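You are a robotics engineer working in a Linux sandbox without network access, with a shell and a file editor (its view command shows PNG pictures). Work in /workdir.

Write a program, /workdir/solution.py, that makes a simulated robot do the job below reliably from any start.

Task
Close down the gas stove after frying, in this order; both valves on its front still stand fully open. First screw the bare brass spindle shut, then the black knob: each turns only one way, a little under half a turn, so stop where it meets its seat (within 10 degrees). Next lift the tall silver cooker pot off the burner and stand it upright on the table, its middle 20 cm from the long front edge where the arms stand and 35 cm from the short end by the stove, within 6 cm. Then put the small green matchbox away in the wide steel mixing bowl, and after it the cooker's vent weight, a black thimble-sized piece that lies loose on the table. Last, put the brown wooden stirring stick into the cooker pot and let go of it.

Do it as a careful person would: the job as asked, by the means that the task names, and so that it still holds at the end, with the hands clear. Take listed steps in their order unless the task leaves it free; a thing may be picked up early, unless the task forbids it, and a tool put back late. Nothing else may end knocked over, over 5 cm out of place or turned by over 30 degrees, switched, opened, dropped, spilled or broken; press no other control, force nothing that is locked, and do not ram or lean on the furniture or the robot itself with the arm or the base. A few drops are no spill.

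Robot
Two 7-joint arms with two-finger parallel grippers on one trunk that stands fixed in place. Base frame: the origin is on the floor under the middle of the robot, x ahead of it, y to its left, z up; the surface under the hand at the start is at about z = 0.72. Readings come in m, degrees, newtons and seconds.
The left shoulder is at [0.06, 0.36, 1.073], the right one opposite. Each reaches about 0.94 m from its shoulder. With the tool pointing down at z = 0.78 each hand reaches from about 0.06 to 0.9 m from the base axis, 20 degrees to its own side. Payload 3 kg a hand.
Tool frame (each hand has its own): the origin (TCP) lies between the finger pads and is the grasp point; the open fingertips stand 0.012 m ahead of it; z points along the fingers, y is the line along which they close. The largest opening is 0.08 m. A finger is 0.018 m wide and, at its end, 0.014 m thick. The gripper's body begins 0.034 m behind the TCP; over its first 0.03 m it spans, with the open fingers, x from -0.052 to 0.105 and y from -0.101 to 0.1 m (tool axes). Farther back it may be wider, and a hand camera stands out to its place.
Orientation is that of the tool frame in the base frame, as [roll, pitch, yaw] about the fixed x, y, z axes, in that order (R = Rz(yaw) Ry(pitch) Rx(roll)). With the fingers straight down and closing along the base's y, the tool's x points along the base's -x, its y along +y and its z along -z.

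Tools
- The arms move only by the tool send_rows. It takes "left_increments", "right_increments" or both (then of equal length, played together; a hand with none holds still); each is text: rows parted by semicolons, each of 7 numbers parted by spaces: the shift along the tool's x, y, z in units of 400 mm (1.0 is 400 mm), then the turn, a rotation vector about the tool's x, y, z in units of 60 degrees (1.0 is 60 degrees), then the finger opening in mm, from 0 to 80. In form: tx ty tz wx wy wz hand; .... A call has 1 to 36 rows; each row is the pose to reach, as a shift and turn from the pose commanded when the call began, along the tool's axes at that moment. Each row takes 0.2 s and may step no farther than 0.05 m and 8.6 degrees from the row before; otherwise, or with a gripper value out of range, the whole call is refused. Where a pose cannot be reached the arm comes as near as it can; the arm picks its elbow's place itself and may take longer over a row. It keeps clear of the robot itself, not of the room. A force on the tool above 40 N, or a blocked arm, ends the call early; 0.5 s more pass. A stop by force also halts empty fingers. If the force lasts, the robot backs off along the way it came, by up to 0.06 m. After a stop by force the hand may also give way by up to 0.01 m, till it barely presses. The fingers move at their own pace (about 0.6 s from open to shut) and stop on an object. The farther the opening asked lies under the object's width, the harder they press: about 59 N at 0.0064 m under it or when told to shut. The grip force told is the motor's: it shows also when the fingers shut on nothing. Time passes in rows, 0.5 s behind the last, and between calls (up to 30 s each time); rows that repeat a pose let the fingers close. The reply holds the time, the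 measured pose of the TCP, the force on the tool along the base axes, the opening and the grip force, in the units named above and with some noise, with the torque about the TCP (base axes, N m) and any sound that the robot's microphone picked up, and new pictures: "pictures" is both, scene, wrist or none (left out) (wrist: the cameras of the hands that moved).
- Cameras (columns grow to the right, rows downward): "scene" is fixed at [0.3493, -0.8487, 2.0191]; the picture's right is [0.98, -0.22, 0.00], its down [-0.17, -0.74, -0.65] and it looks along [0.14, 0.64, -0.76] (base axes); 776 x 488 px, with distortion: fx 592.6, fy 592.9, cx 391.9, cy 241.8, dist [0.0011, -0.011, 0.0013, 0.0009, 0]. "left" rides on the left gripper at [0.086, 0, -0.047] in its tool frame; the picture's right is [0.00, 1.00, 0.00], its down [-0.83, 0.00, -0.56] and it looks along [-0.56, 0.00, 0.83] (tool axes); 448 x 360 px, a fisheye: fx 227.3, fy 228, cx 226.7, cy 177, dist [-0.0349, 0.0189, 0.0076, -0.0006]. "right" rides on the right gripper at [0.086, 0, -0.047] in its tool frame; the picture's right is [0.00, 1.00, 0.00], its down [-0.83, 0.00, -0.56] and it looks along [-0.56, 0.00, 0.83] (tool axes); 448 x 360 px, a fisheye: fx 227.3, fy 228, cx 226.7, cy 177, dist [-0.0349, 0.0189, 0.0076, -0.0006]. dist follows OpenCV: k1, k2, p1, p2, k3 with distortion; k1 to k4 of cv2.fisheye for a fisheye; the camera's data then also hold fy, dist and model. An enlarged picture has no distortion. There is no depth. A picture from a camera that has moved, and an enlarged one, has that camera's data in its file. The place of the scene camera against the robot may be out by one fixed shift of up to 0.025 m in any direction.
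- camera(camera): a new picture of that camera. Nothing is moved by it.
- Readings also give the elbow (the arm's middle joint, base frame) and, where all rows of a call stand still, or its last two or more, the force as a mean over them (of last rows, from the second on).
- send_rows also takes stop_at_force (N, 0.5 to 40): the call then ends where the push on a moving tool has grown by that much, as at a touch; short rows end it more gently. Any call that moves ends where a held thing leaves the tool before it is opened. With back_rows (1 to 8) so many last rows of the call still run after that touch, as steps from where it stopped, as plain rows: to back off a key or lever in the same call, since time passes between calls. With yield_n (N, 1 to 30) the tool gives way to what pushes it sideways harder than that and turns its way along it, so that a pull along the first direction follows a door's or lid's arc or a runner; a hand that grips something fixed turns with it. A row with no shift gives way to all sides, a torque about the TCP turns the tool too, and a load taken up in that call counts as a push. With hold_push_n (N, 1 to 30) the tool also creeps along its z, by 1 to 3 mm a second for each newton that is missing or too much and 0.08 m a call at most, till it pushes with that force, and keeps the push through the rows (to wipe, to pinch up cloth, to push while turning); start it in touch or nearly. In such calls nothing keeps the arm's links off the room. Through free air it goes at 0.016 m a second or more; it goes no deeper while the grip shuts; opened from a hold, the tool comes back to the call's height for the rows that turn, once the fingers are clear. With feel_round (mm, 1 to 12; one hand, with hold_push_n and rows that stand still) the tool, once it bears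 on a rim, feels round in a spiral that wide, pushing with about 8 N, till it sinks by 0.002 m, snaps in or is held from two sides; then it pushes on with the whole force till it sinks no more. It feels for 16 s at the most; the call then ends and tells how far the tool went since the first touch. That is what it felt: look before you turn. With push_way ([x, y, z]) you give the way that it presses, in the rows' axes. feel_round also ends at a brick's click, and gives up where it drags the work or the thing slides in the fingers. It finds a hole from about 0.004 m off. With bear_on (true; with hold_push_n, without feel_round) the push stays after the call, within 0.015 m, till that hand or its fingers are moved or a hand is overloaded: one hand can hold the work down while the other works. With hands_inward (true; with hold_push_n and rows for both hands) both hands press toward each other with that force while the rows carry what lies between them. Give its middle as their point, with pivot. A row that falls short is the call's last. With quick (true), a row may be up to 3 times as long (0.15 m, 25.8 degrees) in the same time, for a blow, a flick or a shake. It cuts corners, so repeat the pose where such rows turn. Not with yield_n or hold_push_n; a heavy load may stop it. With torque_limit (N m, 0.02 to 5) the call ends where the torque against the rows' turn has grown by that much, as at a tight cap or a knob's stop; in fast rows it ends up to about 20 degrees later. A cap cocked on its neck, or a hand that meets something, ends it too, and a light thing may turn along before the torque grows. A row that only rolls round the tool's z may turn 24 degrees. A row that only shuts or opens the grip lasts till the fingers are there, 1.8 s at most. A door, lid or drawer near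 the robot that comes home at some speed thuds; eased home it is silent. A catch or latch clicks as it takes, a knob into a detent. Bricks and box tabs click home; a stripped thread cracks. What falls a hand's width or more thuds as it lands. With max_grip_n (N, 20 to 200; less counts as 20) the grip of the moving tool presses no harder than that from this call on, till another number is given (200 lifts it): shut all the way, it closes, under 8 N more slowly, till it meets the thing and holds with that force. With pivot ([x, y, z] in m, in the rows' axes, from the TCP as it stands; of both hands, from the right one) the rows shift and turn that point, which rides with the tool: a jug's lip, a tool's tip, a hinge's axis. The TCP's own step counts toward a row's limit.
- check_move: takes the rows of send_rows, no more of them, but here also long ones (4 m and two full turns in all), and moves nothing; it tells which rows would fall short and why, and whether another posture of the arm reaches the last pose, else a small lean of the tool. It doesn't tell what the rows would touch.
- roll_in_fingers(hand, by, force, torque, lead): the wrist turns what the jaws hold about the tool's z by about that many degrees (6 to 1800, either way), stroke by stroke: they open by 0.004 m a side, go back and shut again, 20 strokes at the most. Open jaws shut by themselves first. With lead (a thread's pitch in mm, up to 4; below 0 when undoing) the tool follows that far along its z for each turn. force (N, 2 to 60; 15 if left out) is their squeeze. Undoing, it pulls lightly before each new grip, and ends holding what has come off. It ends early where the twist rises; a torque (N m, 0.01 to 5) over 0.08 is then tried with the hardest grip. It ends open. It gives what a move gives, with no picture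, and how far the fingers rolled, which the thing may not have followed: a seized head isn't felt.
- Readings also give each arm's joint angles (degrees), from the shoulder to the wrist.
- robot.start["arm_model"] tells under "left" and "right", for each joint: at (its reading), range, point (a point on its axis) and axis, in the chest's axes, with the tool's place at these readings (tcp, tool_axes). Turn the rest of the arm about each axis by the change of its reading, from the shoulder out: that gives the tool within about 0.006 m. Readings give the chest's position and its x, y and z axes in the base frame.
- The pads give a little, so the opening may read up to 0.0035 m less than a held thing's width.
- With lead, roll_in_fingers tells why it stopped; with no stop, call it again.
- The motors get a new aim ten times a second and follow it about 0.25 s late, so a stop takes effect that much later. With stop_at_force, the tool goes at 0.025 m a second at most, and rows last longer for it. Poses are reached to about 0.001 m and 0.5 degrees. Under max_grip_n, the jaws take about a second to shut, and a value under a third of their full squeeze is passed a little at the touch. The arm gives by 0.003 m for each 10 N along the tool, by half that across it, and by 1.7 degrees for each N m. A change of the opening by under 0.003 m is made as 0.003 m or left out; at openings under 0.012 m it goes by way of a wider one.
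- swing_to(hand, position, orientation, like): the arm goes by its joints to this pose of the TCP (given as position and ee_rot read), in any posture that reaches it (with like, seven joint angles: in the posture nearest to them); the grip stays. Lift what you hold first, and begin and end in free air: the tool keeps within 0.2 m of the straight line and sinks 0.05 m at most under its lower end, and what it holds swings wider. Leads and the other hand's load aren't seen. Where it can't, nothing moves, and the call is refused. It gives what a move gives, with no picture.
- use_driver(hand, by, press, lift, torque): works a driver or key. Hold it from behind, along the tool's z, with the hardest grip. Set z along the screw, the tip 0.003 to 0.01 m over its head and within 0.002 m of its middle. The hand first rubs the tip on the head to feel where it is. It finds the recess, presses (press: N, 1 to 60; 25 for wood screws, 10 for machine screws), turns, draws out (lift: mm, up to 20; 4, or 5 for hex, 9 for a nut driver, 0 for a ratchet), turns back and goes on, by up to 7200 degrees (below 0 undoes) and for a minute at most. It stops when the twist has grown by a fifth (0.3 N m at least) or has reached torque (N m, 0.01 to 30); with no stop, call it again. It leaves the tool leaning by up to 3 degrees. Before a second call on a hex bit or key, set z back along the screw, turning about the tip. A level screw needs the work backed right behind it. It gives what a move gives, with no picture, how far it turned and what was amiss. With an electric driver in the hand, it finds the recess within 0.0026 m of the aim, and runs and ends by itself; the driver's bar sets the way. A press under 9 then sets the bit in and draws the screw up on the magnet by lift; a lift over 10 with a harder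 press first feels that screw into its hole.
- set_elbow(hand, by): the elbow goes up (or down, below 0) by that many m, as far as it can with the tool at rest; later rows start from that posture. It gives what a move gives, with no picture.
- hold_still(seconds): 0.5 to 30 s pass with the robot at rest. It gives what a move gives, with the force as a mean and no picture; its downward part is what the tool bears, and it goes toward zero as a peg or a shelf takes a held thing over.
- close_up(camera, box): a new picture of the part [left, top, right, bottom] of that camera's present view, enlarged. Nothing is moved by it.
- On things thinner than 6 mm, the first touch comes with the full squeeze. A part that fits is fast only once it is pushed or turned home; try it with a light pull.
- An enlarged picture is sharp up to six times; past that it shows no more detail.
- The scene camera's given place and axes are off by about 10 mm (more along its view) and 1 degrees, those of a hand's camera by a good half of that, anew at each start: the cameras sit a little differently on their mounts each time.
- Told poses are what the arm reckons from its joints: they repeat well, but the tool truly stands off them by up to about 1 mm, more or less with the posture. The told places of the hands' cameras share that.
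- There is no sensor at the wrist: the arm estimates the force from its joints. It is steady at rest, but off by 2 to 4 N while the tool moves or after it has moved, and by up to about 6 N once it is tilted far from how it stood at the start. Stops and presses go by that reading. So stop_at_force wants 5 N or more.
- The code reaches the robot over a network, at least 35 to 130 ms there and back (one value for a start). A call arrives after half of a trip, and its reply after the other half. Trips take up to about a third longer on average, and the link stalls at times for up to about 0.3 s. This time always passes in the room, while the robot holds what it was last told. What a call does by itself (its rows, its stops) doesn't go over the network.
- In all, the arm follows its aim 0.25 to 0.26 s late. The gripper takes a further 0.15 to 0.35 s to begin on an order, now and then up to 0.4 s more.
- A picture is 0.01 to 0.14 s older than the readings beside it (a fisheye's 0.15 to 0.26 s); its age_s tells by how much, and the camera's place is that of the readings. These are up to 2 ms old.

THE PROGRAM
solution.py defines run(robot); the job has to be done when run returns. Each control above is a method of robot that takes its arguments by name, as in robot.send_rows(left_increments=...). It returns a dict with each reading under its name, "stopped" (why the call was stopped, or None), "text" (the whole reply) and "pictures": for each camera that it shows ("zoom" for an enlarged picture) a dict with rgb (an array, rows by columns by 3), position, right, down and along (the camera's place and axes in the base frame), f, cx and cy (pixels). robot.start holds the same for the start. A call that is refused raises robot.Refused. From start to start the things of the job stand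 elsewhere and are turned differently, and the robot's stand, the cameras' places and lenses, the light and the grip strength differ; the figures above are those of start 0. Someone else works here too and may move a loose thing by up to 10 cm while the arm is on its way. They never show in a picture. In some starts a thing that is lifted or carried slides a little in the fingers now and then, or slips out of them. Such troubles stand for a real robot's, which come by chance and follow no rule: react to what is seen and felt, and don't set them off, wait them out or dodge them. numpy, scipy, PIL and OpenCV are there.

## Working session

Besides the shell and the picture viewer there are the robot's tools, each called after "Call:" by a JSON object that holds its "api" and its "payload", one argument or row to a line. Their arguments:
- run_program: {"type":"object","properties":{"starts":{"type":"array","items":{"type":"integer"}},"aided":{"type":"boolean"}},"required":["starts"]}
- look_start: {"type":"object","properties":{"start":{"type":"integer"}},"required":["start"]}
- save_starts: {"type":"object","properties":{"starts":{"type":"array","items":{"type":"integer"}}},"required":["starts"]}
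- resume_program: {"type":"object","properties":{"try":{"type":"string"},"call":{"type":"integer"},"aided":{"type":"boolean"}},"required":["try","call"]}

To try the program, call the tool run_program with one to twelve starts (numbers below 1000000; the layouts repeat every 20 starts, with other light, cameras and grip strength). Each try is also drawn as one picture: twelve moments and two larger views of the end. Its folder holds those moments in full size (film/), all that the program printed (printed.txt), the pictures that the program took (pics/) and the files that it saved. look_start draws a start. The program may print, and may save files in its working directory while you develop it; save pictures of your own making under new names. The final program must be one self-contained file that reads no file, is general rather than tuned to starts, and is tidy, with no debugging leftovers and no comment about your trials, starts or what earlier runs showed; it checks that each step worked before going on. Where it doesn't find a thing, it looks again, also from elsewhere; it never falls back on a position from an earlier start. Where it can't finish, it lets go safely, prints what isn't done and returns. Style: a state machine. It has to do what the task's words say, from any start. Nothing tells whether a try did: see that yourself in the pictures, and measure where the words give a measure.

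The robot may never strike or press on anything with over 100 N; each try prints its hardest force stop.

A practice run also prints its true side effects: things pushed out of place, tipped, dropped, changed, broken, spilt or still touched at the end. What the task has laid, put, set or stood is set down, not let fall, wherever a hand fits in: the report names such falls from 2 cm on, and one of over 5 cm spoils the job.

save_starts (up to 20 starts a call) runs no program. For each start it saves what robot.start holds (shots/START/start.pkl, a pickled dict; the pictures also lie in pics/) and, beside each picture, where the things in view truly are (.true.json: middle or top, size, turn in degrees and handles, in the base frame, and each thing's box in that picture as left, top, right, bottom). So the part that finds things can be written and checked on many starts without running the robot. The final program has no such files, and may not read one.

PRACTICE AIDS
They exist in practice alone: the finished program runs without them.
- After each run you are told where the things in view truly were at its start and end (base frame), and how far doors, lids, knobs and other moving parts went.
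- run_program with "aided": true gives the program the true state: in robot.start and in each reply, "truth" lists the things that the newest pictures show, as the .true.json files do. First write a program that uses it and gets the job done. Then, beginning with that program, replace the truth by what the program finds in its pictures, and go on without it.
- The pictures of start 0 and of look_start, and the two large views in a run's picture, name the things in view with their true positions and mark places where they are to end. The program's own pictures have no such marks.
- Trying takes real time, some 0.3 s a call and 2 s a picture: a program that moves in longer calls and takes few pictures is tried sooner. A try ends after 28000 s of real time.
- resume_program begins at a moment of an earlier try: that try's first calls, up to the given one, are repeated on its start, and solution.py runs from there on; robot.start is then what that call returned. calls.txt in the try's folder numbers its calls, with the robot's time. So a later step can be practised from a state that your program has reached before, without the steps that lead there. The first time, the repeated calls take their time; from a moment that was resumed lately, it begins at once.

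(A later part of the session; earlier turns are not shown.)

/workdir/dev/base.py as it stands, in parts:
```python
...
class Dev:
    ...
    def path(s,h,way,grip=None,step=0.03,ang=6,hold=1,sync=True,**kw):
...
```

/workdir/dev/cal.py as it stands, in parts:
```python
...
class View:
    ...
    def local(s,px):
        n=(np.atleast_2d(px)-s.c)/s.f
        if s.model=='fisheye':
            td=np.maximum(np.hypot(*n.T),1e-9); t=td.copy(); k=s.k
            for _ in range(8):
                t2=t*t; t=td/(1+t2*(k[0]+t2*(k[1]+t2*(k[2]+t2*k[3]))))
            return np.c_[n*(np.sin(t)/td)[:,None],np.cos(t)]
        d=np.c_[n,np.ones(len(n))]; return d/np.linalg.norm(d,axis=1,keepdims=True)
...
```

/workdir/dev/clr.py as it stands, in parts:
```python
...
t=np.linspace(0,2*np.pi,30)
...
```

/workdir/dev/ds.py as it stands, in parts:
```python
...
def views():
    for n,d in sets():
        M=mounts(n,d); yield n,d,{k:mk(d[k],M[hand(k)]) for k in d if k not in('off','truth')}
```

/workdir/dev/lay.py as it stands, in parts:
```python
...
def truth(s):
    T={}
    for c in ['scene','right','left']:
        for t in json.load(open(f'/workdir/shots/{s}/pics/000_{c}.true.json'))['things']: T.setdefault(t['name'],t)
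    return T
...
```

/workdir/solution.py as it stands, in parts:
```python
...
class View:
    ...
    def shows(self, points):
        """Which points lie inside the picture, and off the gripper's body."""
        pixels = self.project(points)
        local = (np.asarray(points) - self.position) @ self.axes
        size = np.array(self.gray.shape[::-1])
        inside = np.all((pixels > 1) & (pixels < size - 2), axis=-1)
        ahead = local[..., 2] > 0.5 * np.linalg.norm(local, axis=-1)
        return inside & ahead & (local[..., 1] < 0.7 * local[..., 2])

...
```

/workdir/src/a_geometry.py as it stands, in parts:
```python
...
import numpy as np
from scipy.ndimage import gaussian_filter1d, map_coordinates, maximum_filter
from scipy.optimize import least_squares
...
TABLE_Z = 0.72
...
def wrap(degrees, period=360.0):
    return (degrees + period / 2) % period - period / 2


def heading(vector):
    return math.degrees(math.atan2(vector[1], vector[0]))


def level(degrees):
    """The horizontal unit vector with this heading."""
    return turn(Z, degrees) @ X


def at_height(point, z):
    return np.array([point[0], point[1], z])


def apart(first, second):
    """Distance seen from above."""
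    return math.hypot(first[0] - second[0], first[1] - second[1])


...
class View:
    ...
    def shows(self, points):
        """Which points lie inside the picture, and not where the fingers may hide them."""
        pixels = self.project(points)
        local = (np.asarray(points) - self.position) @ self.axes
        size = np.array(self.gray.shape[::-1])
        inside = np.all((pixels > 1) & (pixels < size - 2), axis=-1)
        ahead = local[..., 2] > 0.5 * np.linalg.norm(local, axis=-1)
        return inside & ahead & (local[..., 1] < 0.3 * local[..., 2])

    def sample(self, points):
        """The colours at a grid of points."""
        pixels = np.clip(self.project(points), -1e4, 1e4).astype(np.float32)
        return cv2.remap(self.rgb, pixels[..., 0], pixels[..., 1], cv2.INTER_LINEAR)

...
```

View /workdir/v/m.png

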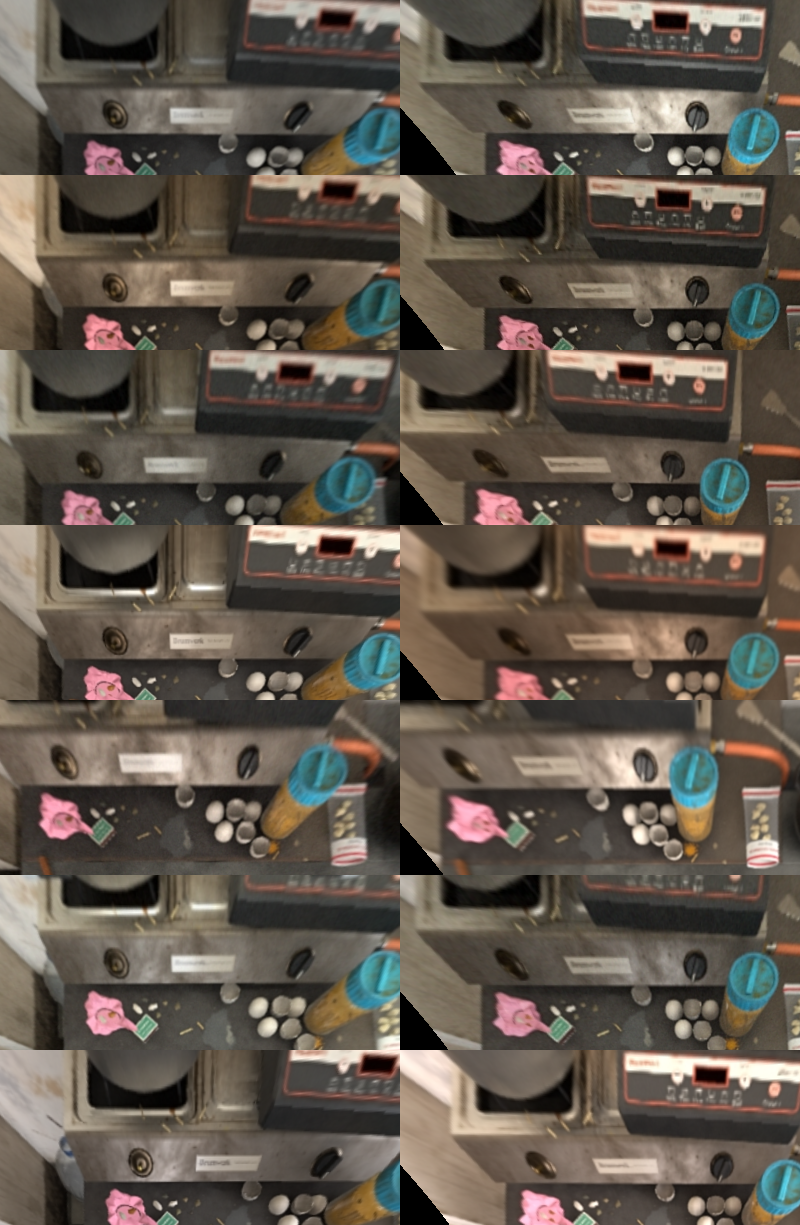

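View /workdir/v/m2.png

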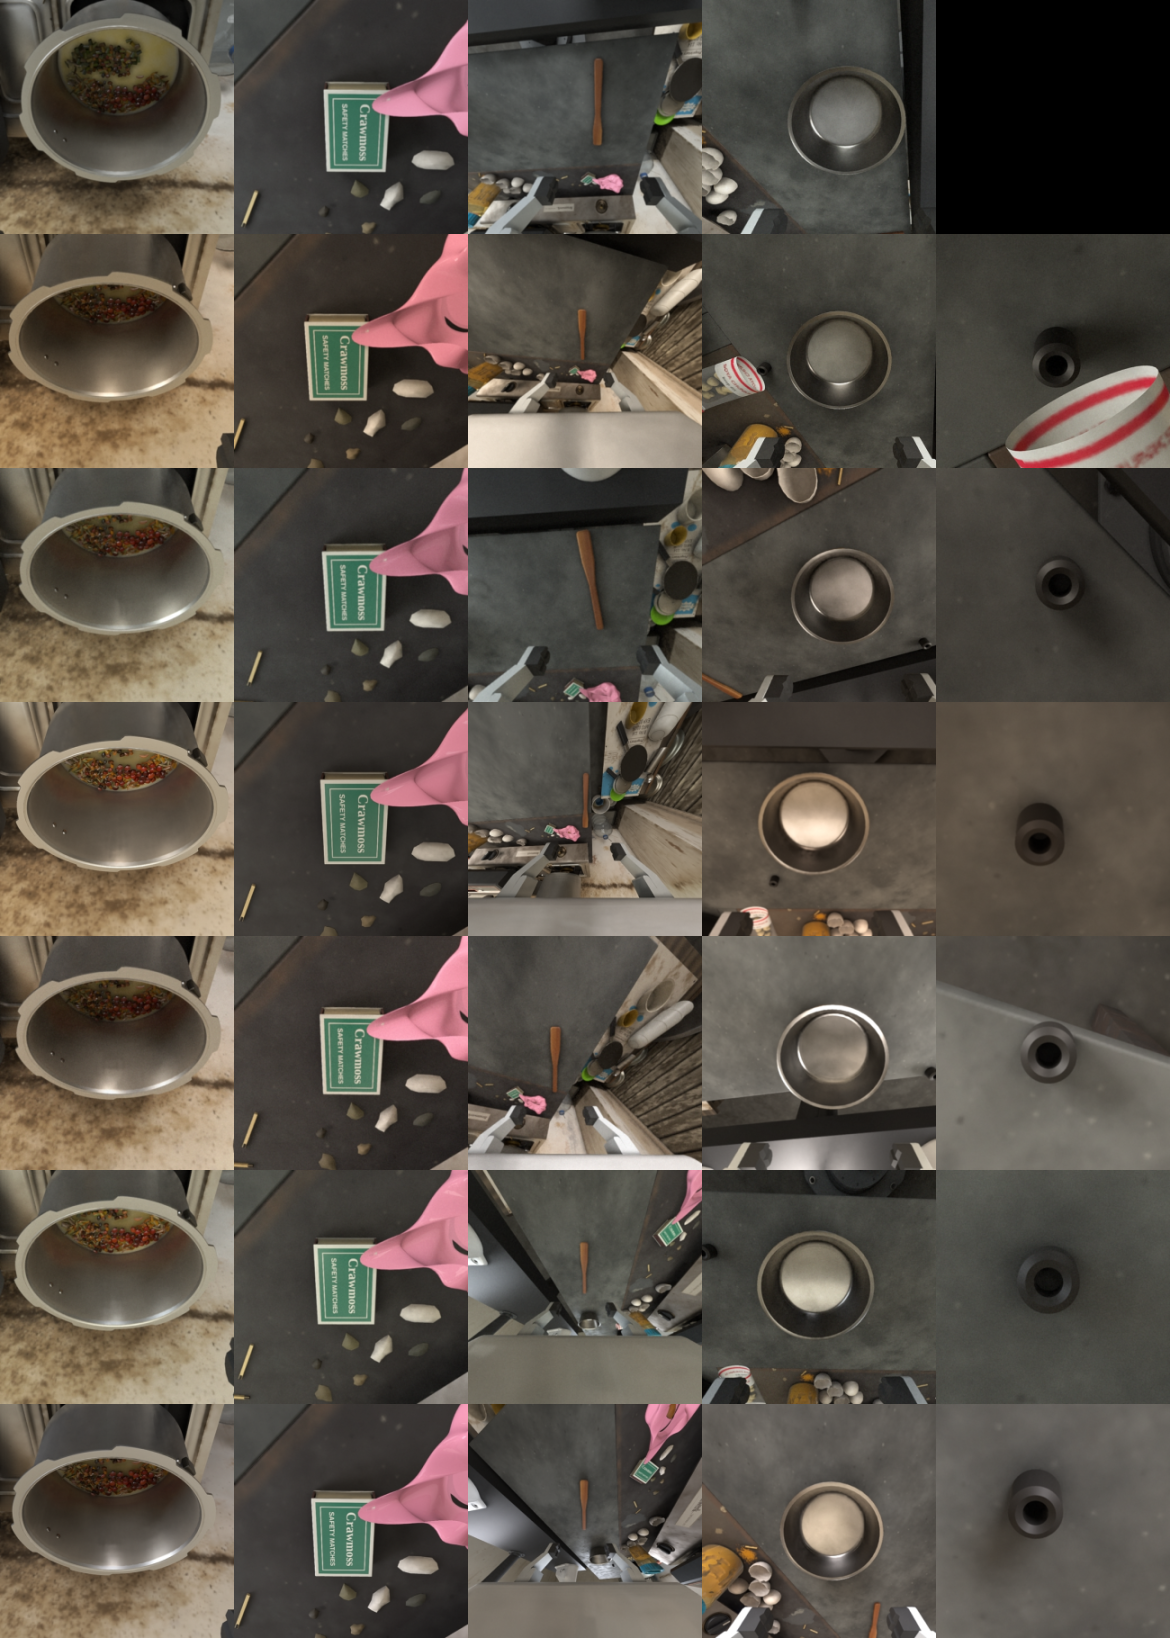

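```bash
cd /workdir; python3 - <<'E'
p='src/a_geometry.py'; s=open(p).read()
s=s.replace('''"""Which points lie inside the picture, and off the gripper's body."""''','''"""Which points lie inside the picture, and not where the fingers may hide them."""''')
s=s.replace("local[..., 1] < 0.7 * local[..., 2]","local[..., 1] < 0.3 * local[..., 2]")
s=s.replace("from scipy.ndimage import gaussian_filter1d, map_coordinates, maximum_filter","from scipy.ndimage import gaussian_filter1d, map_coordinates, maximum_filter")
open(p,'w').write(s)
E
cat > src/b3_things.py <<'E'
# ---------------------------------------------------------------- things seen from above

POT_HEIGHT, POT_MOUTH, POT_RADIUS, BURNER_HEIGHT = 0.135, 0.096, 0.11, 0.125
BOWL_HEIGHT, BOWL_RIM, BOWL_RADIUS = 0.062, 0.071, 0.074
BOX_SIZE = (0.05, 0.036, 0.015)
WEIGHT_SIZE = (0.019, 0.019, 0.018)
STICK_SIZE = (0.2, 0.024, 0.009)

Thing = namedtuple("Thing", "centre heading")     # the middle of its top, and the way its length runs


class Plan:
    """A view laid out on a level grid around a point: rows along x, columns along y."""

    def __init__(self, view, middle, reach, grain):
        along_x, along_y = (np.arange(-half, half, grain) for half in np.broadcast_to(reach, 2))
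        self.points = middle + along_x[:, None, None] * X + along_y[:, None] * Y
        self.grain = grain
        self.seen = view.shows(self.points)
        rgb = view.sample(self.points).astype(np.float32) + 4
        usual = np.median(rgb[self.seen], axis=0) if self.seen.any() else np.ones(3, np.float32)
        self.rgb = np.where(self.seen[..., None], rgb / usual, np.float32(1))
        self.light = np.log(self.rgb.mean(axis=-1))

    def smooth(self, image, width):
        return cv2.GaussianBlur(image, (0, 0), width / self.grain)

    def peaks(self, score, least, spacing):
        """The points of the local maxima over least with their scores, best first."""
        tops = (score == maximum_filter(score, round(spacing / self.grain))) & (score > least) & self.seen
        return sorted(zip(self.points[tops], score[tops]), key=lambda peak: -peak[1])

    def around(self, image, radius, count=12):
        """The values on a circle round every point."""
        steps = [np.round(level(angle)[:2] * radius / self.grain).astype(int) for angle in np.arange(count) * 360 / count]
        return np.stack([np.roll(image, step, (0, 1)) for step in steps])

    def patches(self, mask, gap):
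        """The points of each connected part of a mask, across gaps up to this wide."""
        mask = mask & self.seen
        joined = cv2.dilate(mask.astype(np.uint8), np.ones((round(gap / self.grain) + 1,) * 2, np.uint8))
        count, labels = cv2.connectedComponents(joined)
        sizes = np.bincount(labels[mask], minlength=count)
        return [self.points[mask & (labels == label)] for label in np.argsort(-sizes)[:12] if sizes[label] > 8]


def find_table_corner(view):
    """The corner where the table's front edge meets its short end, or None."""
    plan = Plan(view, at_height(view.position, TABLE_Z), 0.45, 0.002)
    xs, ys = plan.points[:, 0, 0], plan.points[0, :, 1]
    slope_x, slope_y = (np.abs(slope) / plan.grain for slope in np.gradient(plan.smooth(plan.light, 0.003)))
    here_x, here_y = view.position[:2]

    def first_edge(places, strength):
        edges = (strength == maximum_filter(strength, 7)) & (strength > max(5.0, 0.3 * strength.max()))
        return places[edges][0] if edges.any() else None

    rows, columns = xs < here_x + 0.05, (ys > here_y - 0.45) & (ys < here_y + 0.1)
    front = first_edge(xs[rows][::-1], np.percentile(slope_x[rows][:, columns], 35, axis=1)[::-1])
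    if front is None:
        return None
    rows, columns = (xs > front + 0.01) & (xs < front + 0.4), ys > here_y
    end = first_edge(ys[columns], np.percentile(slope_y[rows][:, columns], 35, axis=0))
    return None if end is None else np.array([front, end, TABLE_Z])


def find_valves(views):
    """Pairs of dark discs side by side on the stove's front, best first, the left one first."""
    middle = np.array([0.7, 0.1, TABLE_Z + VALVE_HEIGHT + 0.004])
    plans = [Plan(view, middle, (0.2, 0.45), 0.002) for view in views]
    darkness = sum(np.percentile(plan.around(plan.smooth(plan.light, 0.003), 0.038), 15, axis=0)
                   - plan.smooth(plan.light, 0.009) for plan in plans) / len(plans)
    discs = plans[0].peaks(darkness, 0.12, 0.05)[:8]
    pairs = [(min(one, other), left, right) for left, one in discs for right, other in discs
             if abs(left[0] - right[0]) < 0.02 and 0.3 < left[1] - right[1] < 0.43]
    return [(left, right) for _, left, right in sorted(pairs, key=lambda pair: -pair[0])]


def find_rim(view, near, reach, radius):
    """The middle of a level circle at the height of near, or None."""
    grain = max(0.001, np.max(reach) / 200)
    plan = Plan(view, near, np.add(reach, radius + 0.01), grain)
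    slope_x, slope_y = np.gradient(plan.smooth(plan.light, grain), grain)
    slope = (slope_x + 1j * slope_y) * cv2.erode(plan.seen.astype(np.uint8), np.ones((7, 7), np.uint8))
    edges = slope ** 2 / (np.abs(slope) ** 2 + 20.0 ** 2)
    span = np.arange(-round(radius / grain) - 5, round(radius / grain) + 6) * grain
    spoke = span[:, None] + 1j * span
    ring = np.exp(-0.5 * ((np.abs(spoke) - radius) / 0.0015) ** 2)
    kernel = ring / ring.sum() * np.exp(2j * np.angle(spoke))
    score = sum(cv2.filter2D(part(edges), -1, part(kernel), borderType=cv2.BORDER_CONSTANT)
                for part in (np.real, np.imag))
    peaks = plan.peaks(score, 0.3, 0.02)
    find_rim.score = [round(float(s), 2) for p, s in plan.peaks(score, 0.1, 0.04)[:3]]
    return Thing(peaks[0][0], 0.0) if peaks else None


def find_pot(view, near, reach):
    return find_rim(view, near, reach, POT_MOUTH)


def find_bowl(view, near, reach):
    return find_rim(view, at_height(near, TABLE_Z + BOWL_HEIGHT), reach, BOWL_RIM)


def outline(points):
    """The smallest rectangle round some points: as a Thing, and its length and width."""
    middle, (first, second), angle = cv2.minAreaRect(points[:, :2].astype(np.float32))
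    return Thing(at_height(middle, points[0, 2]), angle + 90 * (second > first)), max(first, second), min(first, second)


def find_matchbox(view, near, reach):
    """The matchbox, by its green label."""
    plan = Plan(view, at_height(near, TABLE_Z + BOX_SIZE[2]), np.add(reach, 0.03), max(0.0005, np.max(reach) / 300))
    red, green, blue = cv2.split(plan.smooth(plan.rgb, plan.grain))
    for points in plan.patches((green > 1.2 * red) & (green > 1.02 * blue) & (green < 1.6 * blue), 0.004):
        box, length, width = outline(points)
        find_matchbox.size = round(length, 3), round(width, 3)
        if 0.032 < length < 0.056 and 0.02 < width < 0.042:
            return box
    return None


def find_stick(view, near, reach):
    """The stick, by its colour and length; its heading runs from the handle to the blade."""
    plan = Plan(view, at_height(near, TABLE_Z + 0.006), np.add(reach, 0.11), max(0.001, np.max(reach) / 300))
    red, green, blue = cv2.split(plan.smooth(plan.rgb, plan.grain))
    for points in plan.patches((red > 1.3 * green) & (green > 1.1 * blue), 0.004):
        mean = points.mean(axis=0)
        way = np.linalg.svd(points - mean, full_matrices=False)[2][0]
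        along, across = (points - mean) @ way, (points - mean) @ np.cross(Z, way)
        middle = (along.max() + along.min()) / 2
        find_stick.size = round(np.ptp(along), 3), round(across.std(), 4)
        if abs(np.ptp(along) - STICK_SIZE[0]) < 0.02 and across.std() < 0.009:
            return Thing(mean + way * middle, heading(way if middle < 0 else -way))
    return None


def dark_spots(view, near, reach):
    """Points where something of the weight's size is darker than what lies round it, best first."""
    plan = Plan(view, at_height(near, TABLE_Z + 0.01), np.add(reach, 0.03), max(0.001, np.max(reach) / 300))
    rings = plan.around(plan.smooth(plan.light, 0.002), 0.021)
    middle = plan.smooth(plan.light, 0.005)
    even = np.percentile(rings, 60, axis=0) - np.percentile(rings, 20, axis=0)
    return plan.peaks(np.percentile(rings, 20, axis=0) - middle - 0.5 * even, 0.1, 0.03)


def find_weight(view, near, reach):
    """The vent weight from close by, by the black bore in its top."""
    plan = Plan(view, at_height(near, TABLE_Z + WEIGHT_SIZE[2]), np.add(reach, 0.015), 0.0004)
    light = plan.smooth(plan.light, 0.0006)
    score = np.percentile(plan.around(light, 0.0055), 20, axis=0) - np.percentile(plan.around(light, 0.0025), 70, axis=0)
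    peaks = plan.peaks(plan.smooth(score.astype(np.float32), 0.0006), 0.1, 0.02)
    find_weight.score = [round(float(s), 2) for p, s in peaks[:3]]
    return Thing(peaks[0][0], 0.0) if peaks else None


E
cat > dev/t7.py <<'E'
exec(open('/workdir/dev/ds.py').read())
import time
def err(t,T,per=None):
    if t is None: return None
    e=tuple(((t.centre[:2]-T['centre'][:2])*1000).round(1).tolist())
    return e+((round(wrap(t.heading-T['yaw'],per),1),) if per else ())
for n,d,V in views():
    T=d['truth']; off=d['off'].round(2); t0=time.time(); mid=np.array([0.42,-0.05,0.72]); RE=(0.3,0.6)
    print('==',n,'corner',find_table_corner(V['left_s0'])-off-[.183,.423,.72])
    print(' valves',[((l-off-[.671,.272,.788]).round(3)[:2],(r-off-[.671,-.092,.788]).round(3)[:2]) for l,r in find_valves([V['left_s1'],V['right_s1']])])
    c=np.array([.833,.253,.98])+off
    for k in('pot','potz'): print(' ',k,err(find_pot(V[k],c+[.03,.02,0],0.12),T['pressure cooker pot']),find_rim.score,end='')
    print()
    for k in('left_s0','right_s0','bowl','bowlz'): print(' ',k,err(find_bowl(V[k],*((mid,RE) if '_s' in k else (T['steel mixing bowl']['centre'],0.11))),T['steel mixing bowl']),find_rim.score,end='')
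    print()
    for k in('left_s0','left_s1','matchbox','matchboxz'): find_matchbox.size=0;print(' ',k,err(find_matchbox(V[k],*((mid,RE) if '_s' in k else (T['matchbox']['centre'],0.11))),T['matchbox'],180),find_matchbox.size,end='')
    print()
    for k in('left_s0','right_s0','stick'): find_stick.size=0;print(' ',k,err(find_stick(V[k],*((mid,RE) if '_s' in k else (T['wooden stirring stick']['centre'],0.11))),T['wooden stirring stick'],360),*find_stick.size,end='')
    print()
    if 'cooker vent weight' in T:
        W=T['cooker vent weight']
        for k in('left_s0','right_s0','weight'):
            if k in V: print('  ',k,[(int(apart(p,W['centre'])*1000),round(float(s),2)) for p,s in dark_spots(V[k],mid,RE)[:6]])
        for k in('weight','weightz'):
            if k in V: print('  ',k,err(find_weight(V[k],W['centre'],0.03),W),find_weight.score)
    print(round(time.time()-t0,1))
E
python3 dev/t7.py 2>&1 | sed 's/np.float64//g; s/array//g'
```

```text
== 013_start0 corner [-0.0076  0.0006  0.    ]
 valves [(([0.005, 0.01 ]), ([ 0.007, -0.004]))]
  pot (-4.0, -2.0) [0.71, 0.44, 0.32]  potz (-5.0, -1.0) [0.67, 0.37, 0.19]
  left_s0 (-5.0, 5.0) [0.83, 0.36, 0.31]  right_s0 (4.0, -1.0) [0.75, 0.36, 0.27]  bowl (1.0, 0.0) [0.68, 0.2, 0.14]  bowlz (0.0, -2.0) [0.69, 0.2, 0.13]
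  left_s0 (0.8, -3.8, 3.3) (0.045, 0.031)  left_s1 (0.5, -0.5, -3.0) (0.044, 0.031)  matchbox (-0.9, 1.1, -0.3) (0.046, 0.031)  matchboxz (-0.3, 1.1, -0.4) (0.046, 0.032)
  left_s0 (1.2, -1.8, 179.4) 0.198 0.0057  right_s0 (-1.8, 4.5, 179.3) 0.2 0.0072  stick (0.1, 0.1, 179.1) 0.2 0.0056
   left_s0 [(422, 0.86), (165, 0.8), (7, 0.77), (627, 0.75), (315, 0.57), (362, 0.56)]
   right_s0 [(404, 1.09), (365, 1.0), (434, 0.92), (756, 0.74), (725, 0.7), (216, 0.63)]
1.4
== 016_start23 corner [-0.0056 -0.0004  0.    ]
 valves [(([0.013, 0.01 ]), ([ 0.005, -0.002]))]
  pot (-6.0, 1.0) [0.77, 0.29, 0.2]  potz (-1.0, 0.0) [0.58, 0.15]
  left_s0 (-3.0, 2.0) [0.71, 0.37, 0.32]  right_s0 (0.0, 5.0) [0.77, 0.32, 0.25]  bowl (2.0, 0.0) [0.73, 0.18, 0.16]  bowlz (0.0, -1.0) [0.74, 0.15, 0.15]
  left_s0 (0.4, -2.8, 5.1) (0.046, 0.032)  left_s1 (4.1, -3.0, 0.4) (0.047, 0.031)  matchbox (-1.8, -0.7, -0.2) (0.046, 0.031)  matchboxz (-1.4, 0.3, 0.2) (0.046, 0.032)
  left_s0 (-0.9, -2.6, 179.5) 0.196 0.0055  right_s0 (0.5, -2.4, 179.8) 0.198 0.0071  stick (1.6, 0.0, 179.4) 0.201 0.0055
   left_s0 [(318, 0.96), (3, 0.83), (316, 0.75), (307, 0.72), (271, 0.68), (611, 0.64)]
   right_s0 [(336, 1.16), (285, 1.07), (845, 0.91), (266, 0.89), (335, 0.84), (793, 0.75)]
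   weight [(338, 1.13), (4, 0.91), (293, 0.8), (356, 0.76), (268, 0.69), (117, 0.27)]
   weight (-0.6, -1.0) [1.3, 0.24, 0.12]
   weightz (-0.6, -1.0) [1.25, 0.25]
1.5
== 016_start25 corner [-0.0033  0.0069  0.    ]
 valves [(([0.009, 0.01 ]), ([0.007, 0.002]))]
  pot (-2.0, 1.0) [0.67, 0.25, 0.24]  potz (-5.0, 0.0) [0.61, 0.14]
  left_s0 (3.0, 6.0) [0.8, 0.36, 0.31]  right_s0 (-3.0, -9.0) [0.62, 0.28, 0.26]  bowl (4.0, -1.0) [0.73, 0.23, 0.17]  bowlz (4.0, -1.0) [0.67, 0.25, 0.22]
  left_s0 (1.0, 0.0, -3.0) (0.044, 0.03)  left_s1 (1.0, -1.0, -3.0) (0.045, 0.031)  matchbox (1.1, 0.1, 0.0) (0.046, 0.031)  matchboxz (1.5, 0.3, 0.0) (0.046, 0.032)
  left_s0 (-2.6, -1.1, -179.9) 0.202 0.0056  right_s0 (0.3, -5.3, 179.9) 0.196 0.0073  stick (0.3, 0.3, -179.9) 0.2 0.0055
   left_s0 [(5, 0.9), (222, 0.86), (486, 0.75), (643, 0.67), (470, 0.64), (268, 0.6)]
   right_s0 [(469, 0.95), (486, 0.9), (420, 0.84), (649, 0.57), (595, 0.46), (747, 0.43)]
   weight [(173, 0.65), (2, 0.6), (431, 0.54), (84, 0.35), (321, 0.31), (44, 0.23)]
   weight (-1.0, -3.4) [0.95, 0.17, 0.13]
   weightz (-0.2, -2.6) [0.79, 0.23]
1.3
== 016_start26 corner [-0.007  0.002  0.   ]
 valves [(([0.005, 0.012]), ([ 0.005, -0.002]))]
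  pot (-6.0, 1.0) [0.74, 0.23, 0.23]  potz (-3.0, 1.0) [0.67]
  left_s0 (-5.0, 1.0) [0.82, 0.35, 0.32]  right_s0 (-2.0, -5.0) [0.67, 0.25, 0.25]  bowl (-2.0, 0.0) [0.85, 0.17, 0.16]  bowlz (-3.0, 0.0) [0.85, 0.11, 0.11]
  left_s0 (-3.0, -4.0, -3.0) (0.044, 0.03)  left_s1 (-1.7, -1.3, 1.4) (0.045, 0.031)  matchbox (-1.8, 2.5, -0.3) (0.045, 0.031)  matchboxz (-1.0, 2.2, -0.1) (0.046, 0.032)
  left_s0 (-2.1, -3.6, 179.7) 0.199 0.0061  right_s0 None 0.011 0.0019  stick (-1.3, 1.3, 179.5) 0.201 0.0059
   left_s0 [(2, 1.01), (262, 0.67), (264, 0.61), (299, 0.61), (274, 0.6), (716, 0.52)]
   right_s0 [(301, 0.56), (237, 0.52), (265, 0.52), (577, 0.51), (732, 0.49), (272, 0.49)]
   weight [(2, 0.88), (188, 0.41), (157, 0.28), (99, 0.18), (128, 0.17), (108, 0.15)]
   weight (-1.4, -2.2) [0.92]
   weightz (-1.4, -0.6) [1.33, 0.17]
1.4
== 016_start28 corner [-0.0038  0.0003  0.    ]
 valves [(([0.011, 0.014]), ([ 0.003, -0.002]))]
  pot (-4.0, -2.0) [0.76, 0.3, 0.23]  potz (-4.0, -2.0) [0.62, 0.15]
  left_s0 (-4.0, 2.0) [0.81, 0.38, 0.31]  right_s0 (2.0, 2.0) [0.69, 0.24, 0.22]  bowl (1.0, 3.0) [0.83, 0.19, 0.18]  bowlz (1.0, 1.0) [0.84, 0.17, 0.17]
  left_s0 None (0.01, 0.004)  left_s1 (5.0, -2.0, -3.0) (0.044, 0.03)  matchbox (0.2, -1.2, -0.3) (0.046, 0.031)  matchboxz (0.2, -0.5, 0.0) (0.046, 0.032)
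  left_s0 (0.8, -2.5, 179.8) 0.201 0.006  right_s0 (-5.4, 5.2, 179.5) 0.198 0.0071  stick (2.2, -0.1, 179.7) 0.202 0.0057
   left_s0 [(817, 0.73), (444, 0.64), (187, 0.56), (2, 0.55), (919, 0.54), (491, 0.47)]
   right_s0 [(855, 0.6), (142, 0.44), (226, 0.43), (246, 0.4), (424, 0.39), (204, 0.38)]
   weight [(366, 0.47), (160, 0.47), (2, 0.37), (143, 0.32), (293, 0.3), (156, 0.3)]
   weight (-1.8, -0.6) [1.19]
   weightz (-1.8, -0.2) [1.4, 0.12]
1.3
== 016_start31 corner [-0.0026 -0.0015  0.    ]
 valves [(([0.009, 0.01 ]), ([0.007, 0.   ]))]
  pot (-3.0, -3.0) [0.74, 0.25, 0.21]  potz (0.0, -2.0) [0.56]
  left_s0 (2.0, 1.0) [0.78, 0.32, 0.3]  right_s0 (-7.0, 1.0) [0.63, 0.2, 0.19]  bowl (-3.0, 2.0) [0.83, 0.16, 0.15]  bowlz (-3.0, 2.0) [0.82, 0.26, 0.11]
  left_s0 (1.8, -5.3, 0.4) (0.045, 0.03)  left_s1 (3.4, -5.2, -0.3) (0.044, 0.03)  matchbox (-1.4, -3.2, 0.4) (0.046, 0.031)  matchboxz (-0.9, -2.1, -0.1) (0.046, 0.032)
  left_s0 (1.0, -5.0, -179.7) 0.197 0.0051  right_s0 (-4.2, 4.2, -179.5) 0.202 0.0054  stick (-0.7, -2.1, -180.0) 0.2 0.0054
   left_s0 [(4, 0.98), (189, 0.9), (785, 0.6), (397, 0.48), (782, 0.44), (390, 0.44)]
   right_s0 [(410, 0.57), (790, 0.55), (208, 0.46), (755, 0.46), (3, 0.44), (223, 0.43)]
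   weight [(259, 1.08), (1, 0.73), (166, 0.55), (174, 0.49), (131, 0.45), (124, 0.44)]
   weight (-0.6, -0.2) [0.65]
   weightz (-1.4, 1.0) [0.64]
1.3
== 016_start36 corner [-0.0036  0.007   0.    ]
 valves [(([0.011, 0.01 ]), ([0.003, 0.   ]))]
  pot (-2.0, -2.0) [0.6, 0.27, 0.26]  potz (-5.0, -1.0) [0.58, 0.15]
  left_s0 (2.0, 2.0) [0.82, 0.35, 0.34]  right_s0 (-7.0, 2.0) [0.67, 0.35, 0.26]  bowl (0.0, -1.0) [0.78, 0.29, 0.2]  bowlz (0.0, -1.0) [0.81, 0.25, 0.14]
  left_s0 (2.0, -5.0, -3.0) (0.044, 0.03)  left_s1 (3.5, -3.5, -3.0) (0.044, 0.031)  matchbox (-0.5, -2.4, -0.3) (0.046, 0.032)  matchboxz (-0.7, -1.2, -0.1) (0.046, 0.032)
  left_s0 (1.8, -3.6, -179.8) 0.198 0.0055  right_s0 (-0.5, -1.4, 180.0) 0.202 0.0059  stick (2.0, -0.2, 179.9) 0.198 0.0055
   left_s0 [(3, 0.99), (435, 0.85), (425, 0.77), (391, 0.74), (283, 0.74), (278, 0.71)]
   right_s0 [(446, 0.84), (6, 0.75), (391, 0.75), (384, 0.58), (413, 0.57), (354, 0.55)]
   weight [(2, 0.89), (284, 0.34), (178, 0.25), (380, 0.24), (147, 0.24), (86, 0.14)]
   weight (2.6, -1.4) [1.08]
   weightz (2.2, -1.4) [1.41]
1.2
```

```bash
cd /workdir; sed -n 1,30p dev/clr.py; python3 dev/lay.py; python3 - <<'E'
import sys; sys.path.insert(0,'/workdir/dev')
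from lay import *
for s in range(20):
    T=truth(s); off=np.array(T['cooking table']['top'][:2])-[0.535,-0.316]; g=off+[.383,.073]
    b,w,k=(np.array(T[n]['centre'][:2]) for n in('steel mixing bowl','cooker vent weight','wooden stirring stick'))
    print(s,off.round(2),'bowl',b,'dL %.2f'%np.linalg.norm(b-[.06,.36]),'w',w,'dR %.2f'%np.linalg.norm(w-[.06,-.36]),'w-b %.2f w-g %.2f'%(np.linalg.norm(w-b),np.linalg.norm(w-g)),'stick',k,T['wooden stirring stick']['yaw'],'k-g %.2f'%np.linalg.norm(k-g))
print({n:(t['centre'],t.get('size'),t.get('foot_top_z')) for n,t in truth(0).items() if 'size' in t and 'centre' in t})
E
```

```text
import numpy as np
from scipy.spatial.transform import Rotation as Rot
def rot(axis,deg): a=np.asarray(axis,float); return Rot.from_rotvec(a/np.linalg.norm(a)*np.radians(deg)).as_matrix()
a=np.array([-0.848,0,0.530]); u=np.array([0.530,0,0.848]); piv=np.array([0.671,-0.092,0.788]); Y=np.array([0,1.,0])
def boxpts(x0,x1,y0,y1,z0,z1,st=0.006):
    g=np.stack(np.meshgrid(*[np.linspace(p,q,max(2,int(abs(q-p)/st)+1)) for p,q in((x0,x1),(y0,y1),(z0,z1))],indexing='ij'),-1)
    m=np.zeros(g.shape[:3],bool); m[[0,-1]]=1; m[:,[0,-1]]=1; m[:,:,[0,-1]]=1; return g[m]
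b=boxpts(-1,1,-0.102,0.102,-0.1,-0.034,0.007) if 0 else boxpts(-0.03,0.03,-0.102,0.102,-0.1,-0.034,0.007)
b[:,0]*=np.interp(b[:,2],[-0.1,-0.085,-0.042,-0.034],[1.03,1.03,0.72,0.58])
t=np.linspace(0,2*np.pi,30)
cyl=np.array([[0.045*np.cos(k),0.045*np.sin(k),z] for k in t for z in np.linspace(-0.17,-0.1,6)])
BODY=np.vstack([b,boxpts(-0.052,-0.03,-0.014,0.014,-0.078,-0.043),boxpts(0.073,0.107,-0.013,0.013,-0.073,-0.04),boxpts(0.03,0.08,-0.005,0.005,-0.09,-0.06),cyl])
def fingers(op):
    P=[]
    for s in(-1,1):
        for q in (boxpts(-0.009,0.009,0,0.015,-0.006,0.012,0.005),boxpts(-0.0105,0.0105,0.01,0.026,-0.034,-0.02),boxpts(-0.01,0.01,0.008,0.02,-0.02,-0.006)):
            q=q.copy(); q[:,1]=s*(q[:,1]+op/2); P.append(q)
    return np.vstack(P)
SH=np.array([(0.529,-0.141),(0.568,-0.108),(0.572,-0.068),(0.615,-0.088),(0.617,-0.129),(0.618,-0.048),(0.642,0.025)])
def dcyl(P,c,r,top):
    dr=np.hypot(P[:,0]-c[0],P[:,1]-c[1])-r; dz=P[:,2]-top
    return np.where((dr>0)&(dz>0),np.hypot(dr,dz),np.maximum(dr,dz))
def dbox(Q,lo,hi):
    d=np.maximum(lo-Q,Q-hi); return np.linalg.norm(np.maximum(d,0),axis=1)+np.minimum(d.max(1),0)
Rc=rot([0,0,1],-4)
def clear(P):
    return dict(jar=min(dcyl(P,(0.598,-0.189),0.0425,0.846).min(),dcyl(P,(0.598,-0.189),0.03,0.853).min()),shell=min(dcyl(P,s,0.021,0.746).min() for s in SH),table=P[:,2].min()-0.72,
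      top=dbox((P-[0.833,-0.073,0])@Rc,np.array([-0.165,-0.131,0.845]),np.array([0.17,0.131,0.895])).min(),panel=np.maximum((P-piv)@a,P[:,2]-0.826).min())
def frame(z,y): return np.stack([np.cross(y,z),y,z],1)
def fin(th): # th: valve angle, 0 shut (pointer up), 160 open
0 [0. 0.] bowl [ 0.272 -0.136] dL 0.54 w [ 0.279 -0.287] dR 0.23 w-b 0.15 w-g 0.37 stick [0.303 0.286] 175.0 k-g 0.23
1 [0. 0.] bowl [ 0.332 -0.146] dL 0.57 w [ 0.407 -0.288] dR 0.35 w-b 0.16 w-g 0.36 stick [0.248 0.229] -34.0 k-g 0.21
2 [0.   0.05] bowl [ 0.266 -0.156] dL 0.56 w [ 0.352 -0.298] dR 0.30 w-b 0.17 w-g 0.42 stick [0.353 0.25 ] -8.0 k-g 0.13
3 [0. 0.] bowl [ 0.342 -0.322] dL 0.74 w [ 0.477 -0.345] dR 0.42 w-b 0.14 w-g 0.43 stick [0.388 0.252] 8.0 k-g 0.18
4 [0.05 0.  ] bowl [ 0.374 -0.16 ] dL 0.61 w [ 0.479 -0.481] dR 0.44 w-b 0.34 w-g 0.56 stick [0.377 0.35 ] 49.0 k-g 0.28
5 [0.   0.05] bowl [ 0.384 -0.086] dL 0.55 w [ 0.207 -0.218] dR 0.20 w-b 0.22 w-g 0.38 stick [0.283 0.35 ] 7.0 k-g 0.25
6 [0. 0.] bowl [ 0.26  -0.195] dL 0.59 w [ 0.398 -0.281] dR 0.35 w-b 0.16 w-g 0.35 stick [0.479 0.405] 175.0 k-g 0.35
7 [0.1 0. ] bowl [ 0.479 -0.133] dL 0.65 w [ 0.336 -0.401] dR 0.28 w-b 0.30 w-g 0.50 stick [0.375 0.404] 169.0 k-g 0.35
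8 [0.1 0.1] bowl [ 0.349 -0.121] dL 0.56 w [ 0.288 -0.287] dR 0.24 w-b 0.18 w-g 0.50 stick [0.523 0.441] 19.0 k-g 0.27
9 [0.05 0.05] bowl [ 0.339 -0.097] dL 0.54 w [ 0.436 -0.419] dR 0.38 w-b 0.34 w-g 0.54 stick [0.343 0.299] -158.0 k-g 0.20
10 [0.   0.05] bowl [ 0.255 -0.089] dL 0.49 w [ 0.509 -0.2  ] dR 0.48 w-b 0.28 w-g 0.35 stick [0.388 0.427] -161.0 k-g 0.30
11 [0.05 0.  ] bowl [ 0.337 -0.162] dL 0.59 w [ 0.296 -0.315] dR 0.24 w-b 0.16 w-g 0.41 stick [0.374 0.159] -102.0 k-g 0.10
12 [0.   0.05] bowl [ 0.358 -0.136] dL 0.58 w [ 0.473 -0.098] dR 0.49 w-b 0.12 w-g 0.24 stick [0.376 0.267] -62.0 k-g 0.14
13 [0.05 0.05] bowl [ 0.384 -0.082] dL 0.55 w [ 0.307 -0.284] dR 0.26 w-b 0.22 w-g 0.43 stick [0.346 0.259] -91.0 k-g 0.16
14 [0.05 0.05] bowl [ 0.314 -0.119] dL 0.54 w [ 0.504 -0.349] dR 0.44 w-b 0.30 w-g 0.48 stick [0.334 0.302] -154.0 k-g 0.20
15 [0.05 0.  ] bowl [ 0.358 -0.168] dL 0.61 w [ 0.408 -0.397] dR 0.35 w-b 0.23 w-g 0.47 stick [0.428 0.198] -66.0 k-g 0.13
16 [ 0.   -0.05] bowl [ 0.361 -0.202] dL 0.64 w [ 0.44  -0.511] dR 0.41 w-b 0.32 w-g 0.54 stick [0.377 0.125] -111.0 k-g 0.10
17 [0.05 0.05] bowl [ 0.43 -0.11] dL 0.60 w [ 0.441 -0.215] dR 0.41 w-b 0.11 w-g 0.34 stick [0.369 0.226] 148.0 k-g 0.12
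18 [0. 0.] bowl [ 0.28  -0.371] dL 0.76 w [ 0.469 -0.473] dR 0.42 w-b 0.21 w-g 0.55 stick [0.452 0.157] -94.0 k-g 0.11
19 [0.05 0.  ] bowl [ 0.364 -0.157] dL 0.60 w [ 0.437 -0.466] dR 0.39 w-b 0.32 w-g 0.54 stick [0.463 0.253] -34.0 k-g 0.18
{'pressure cooker pot': ([0.833, 0.253, 0.913], [0.22, 0.22, 0.135], [0.845, 0.98]), 'matchbox': ([0.572, 0.228, 0.727], [0.05, 0.036, 0.015], [0.72, 0.735]), 'steel mixing bowl': ([0.272, -0.136, 0.751], [0.146, 0.146, 0.062], [0.72, 0.782]), 'cooker vent weight': ([0.279, -0.287, 0.729], [0.019, 0.019, 0.018], [0.72, 0.738]), 'wooden stirring stick': ([0.303, 0.286, 0.724], [0.2, 0.024, 0.009], [0.72, 0.729]), 'blue jar lid': ([0.598, -0.189, 0.838], [0.081, 0.081, 0.028], [0.824, 0.853]), 'egg': ([0.824, -0.102, 0.927], [0.042, 0.042, 0.056], [0.897, 0.956])}
```

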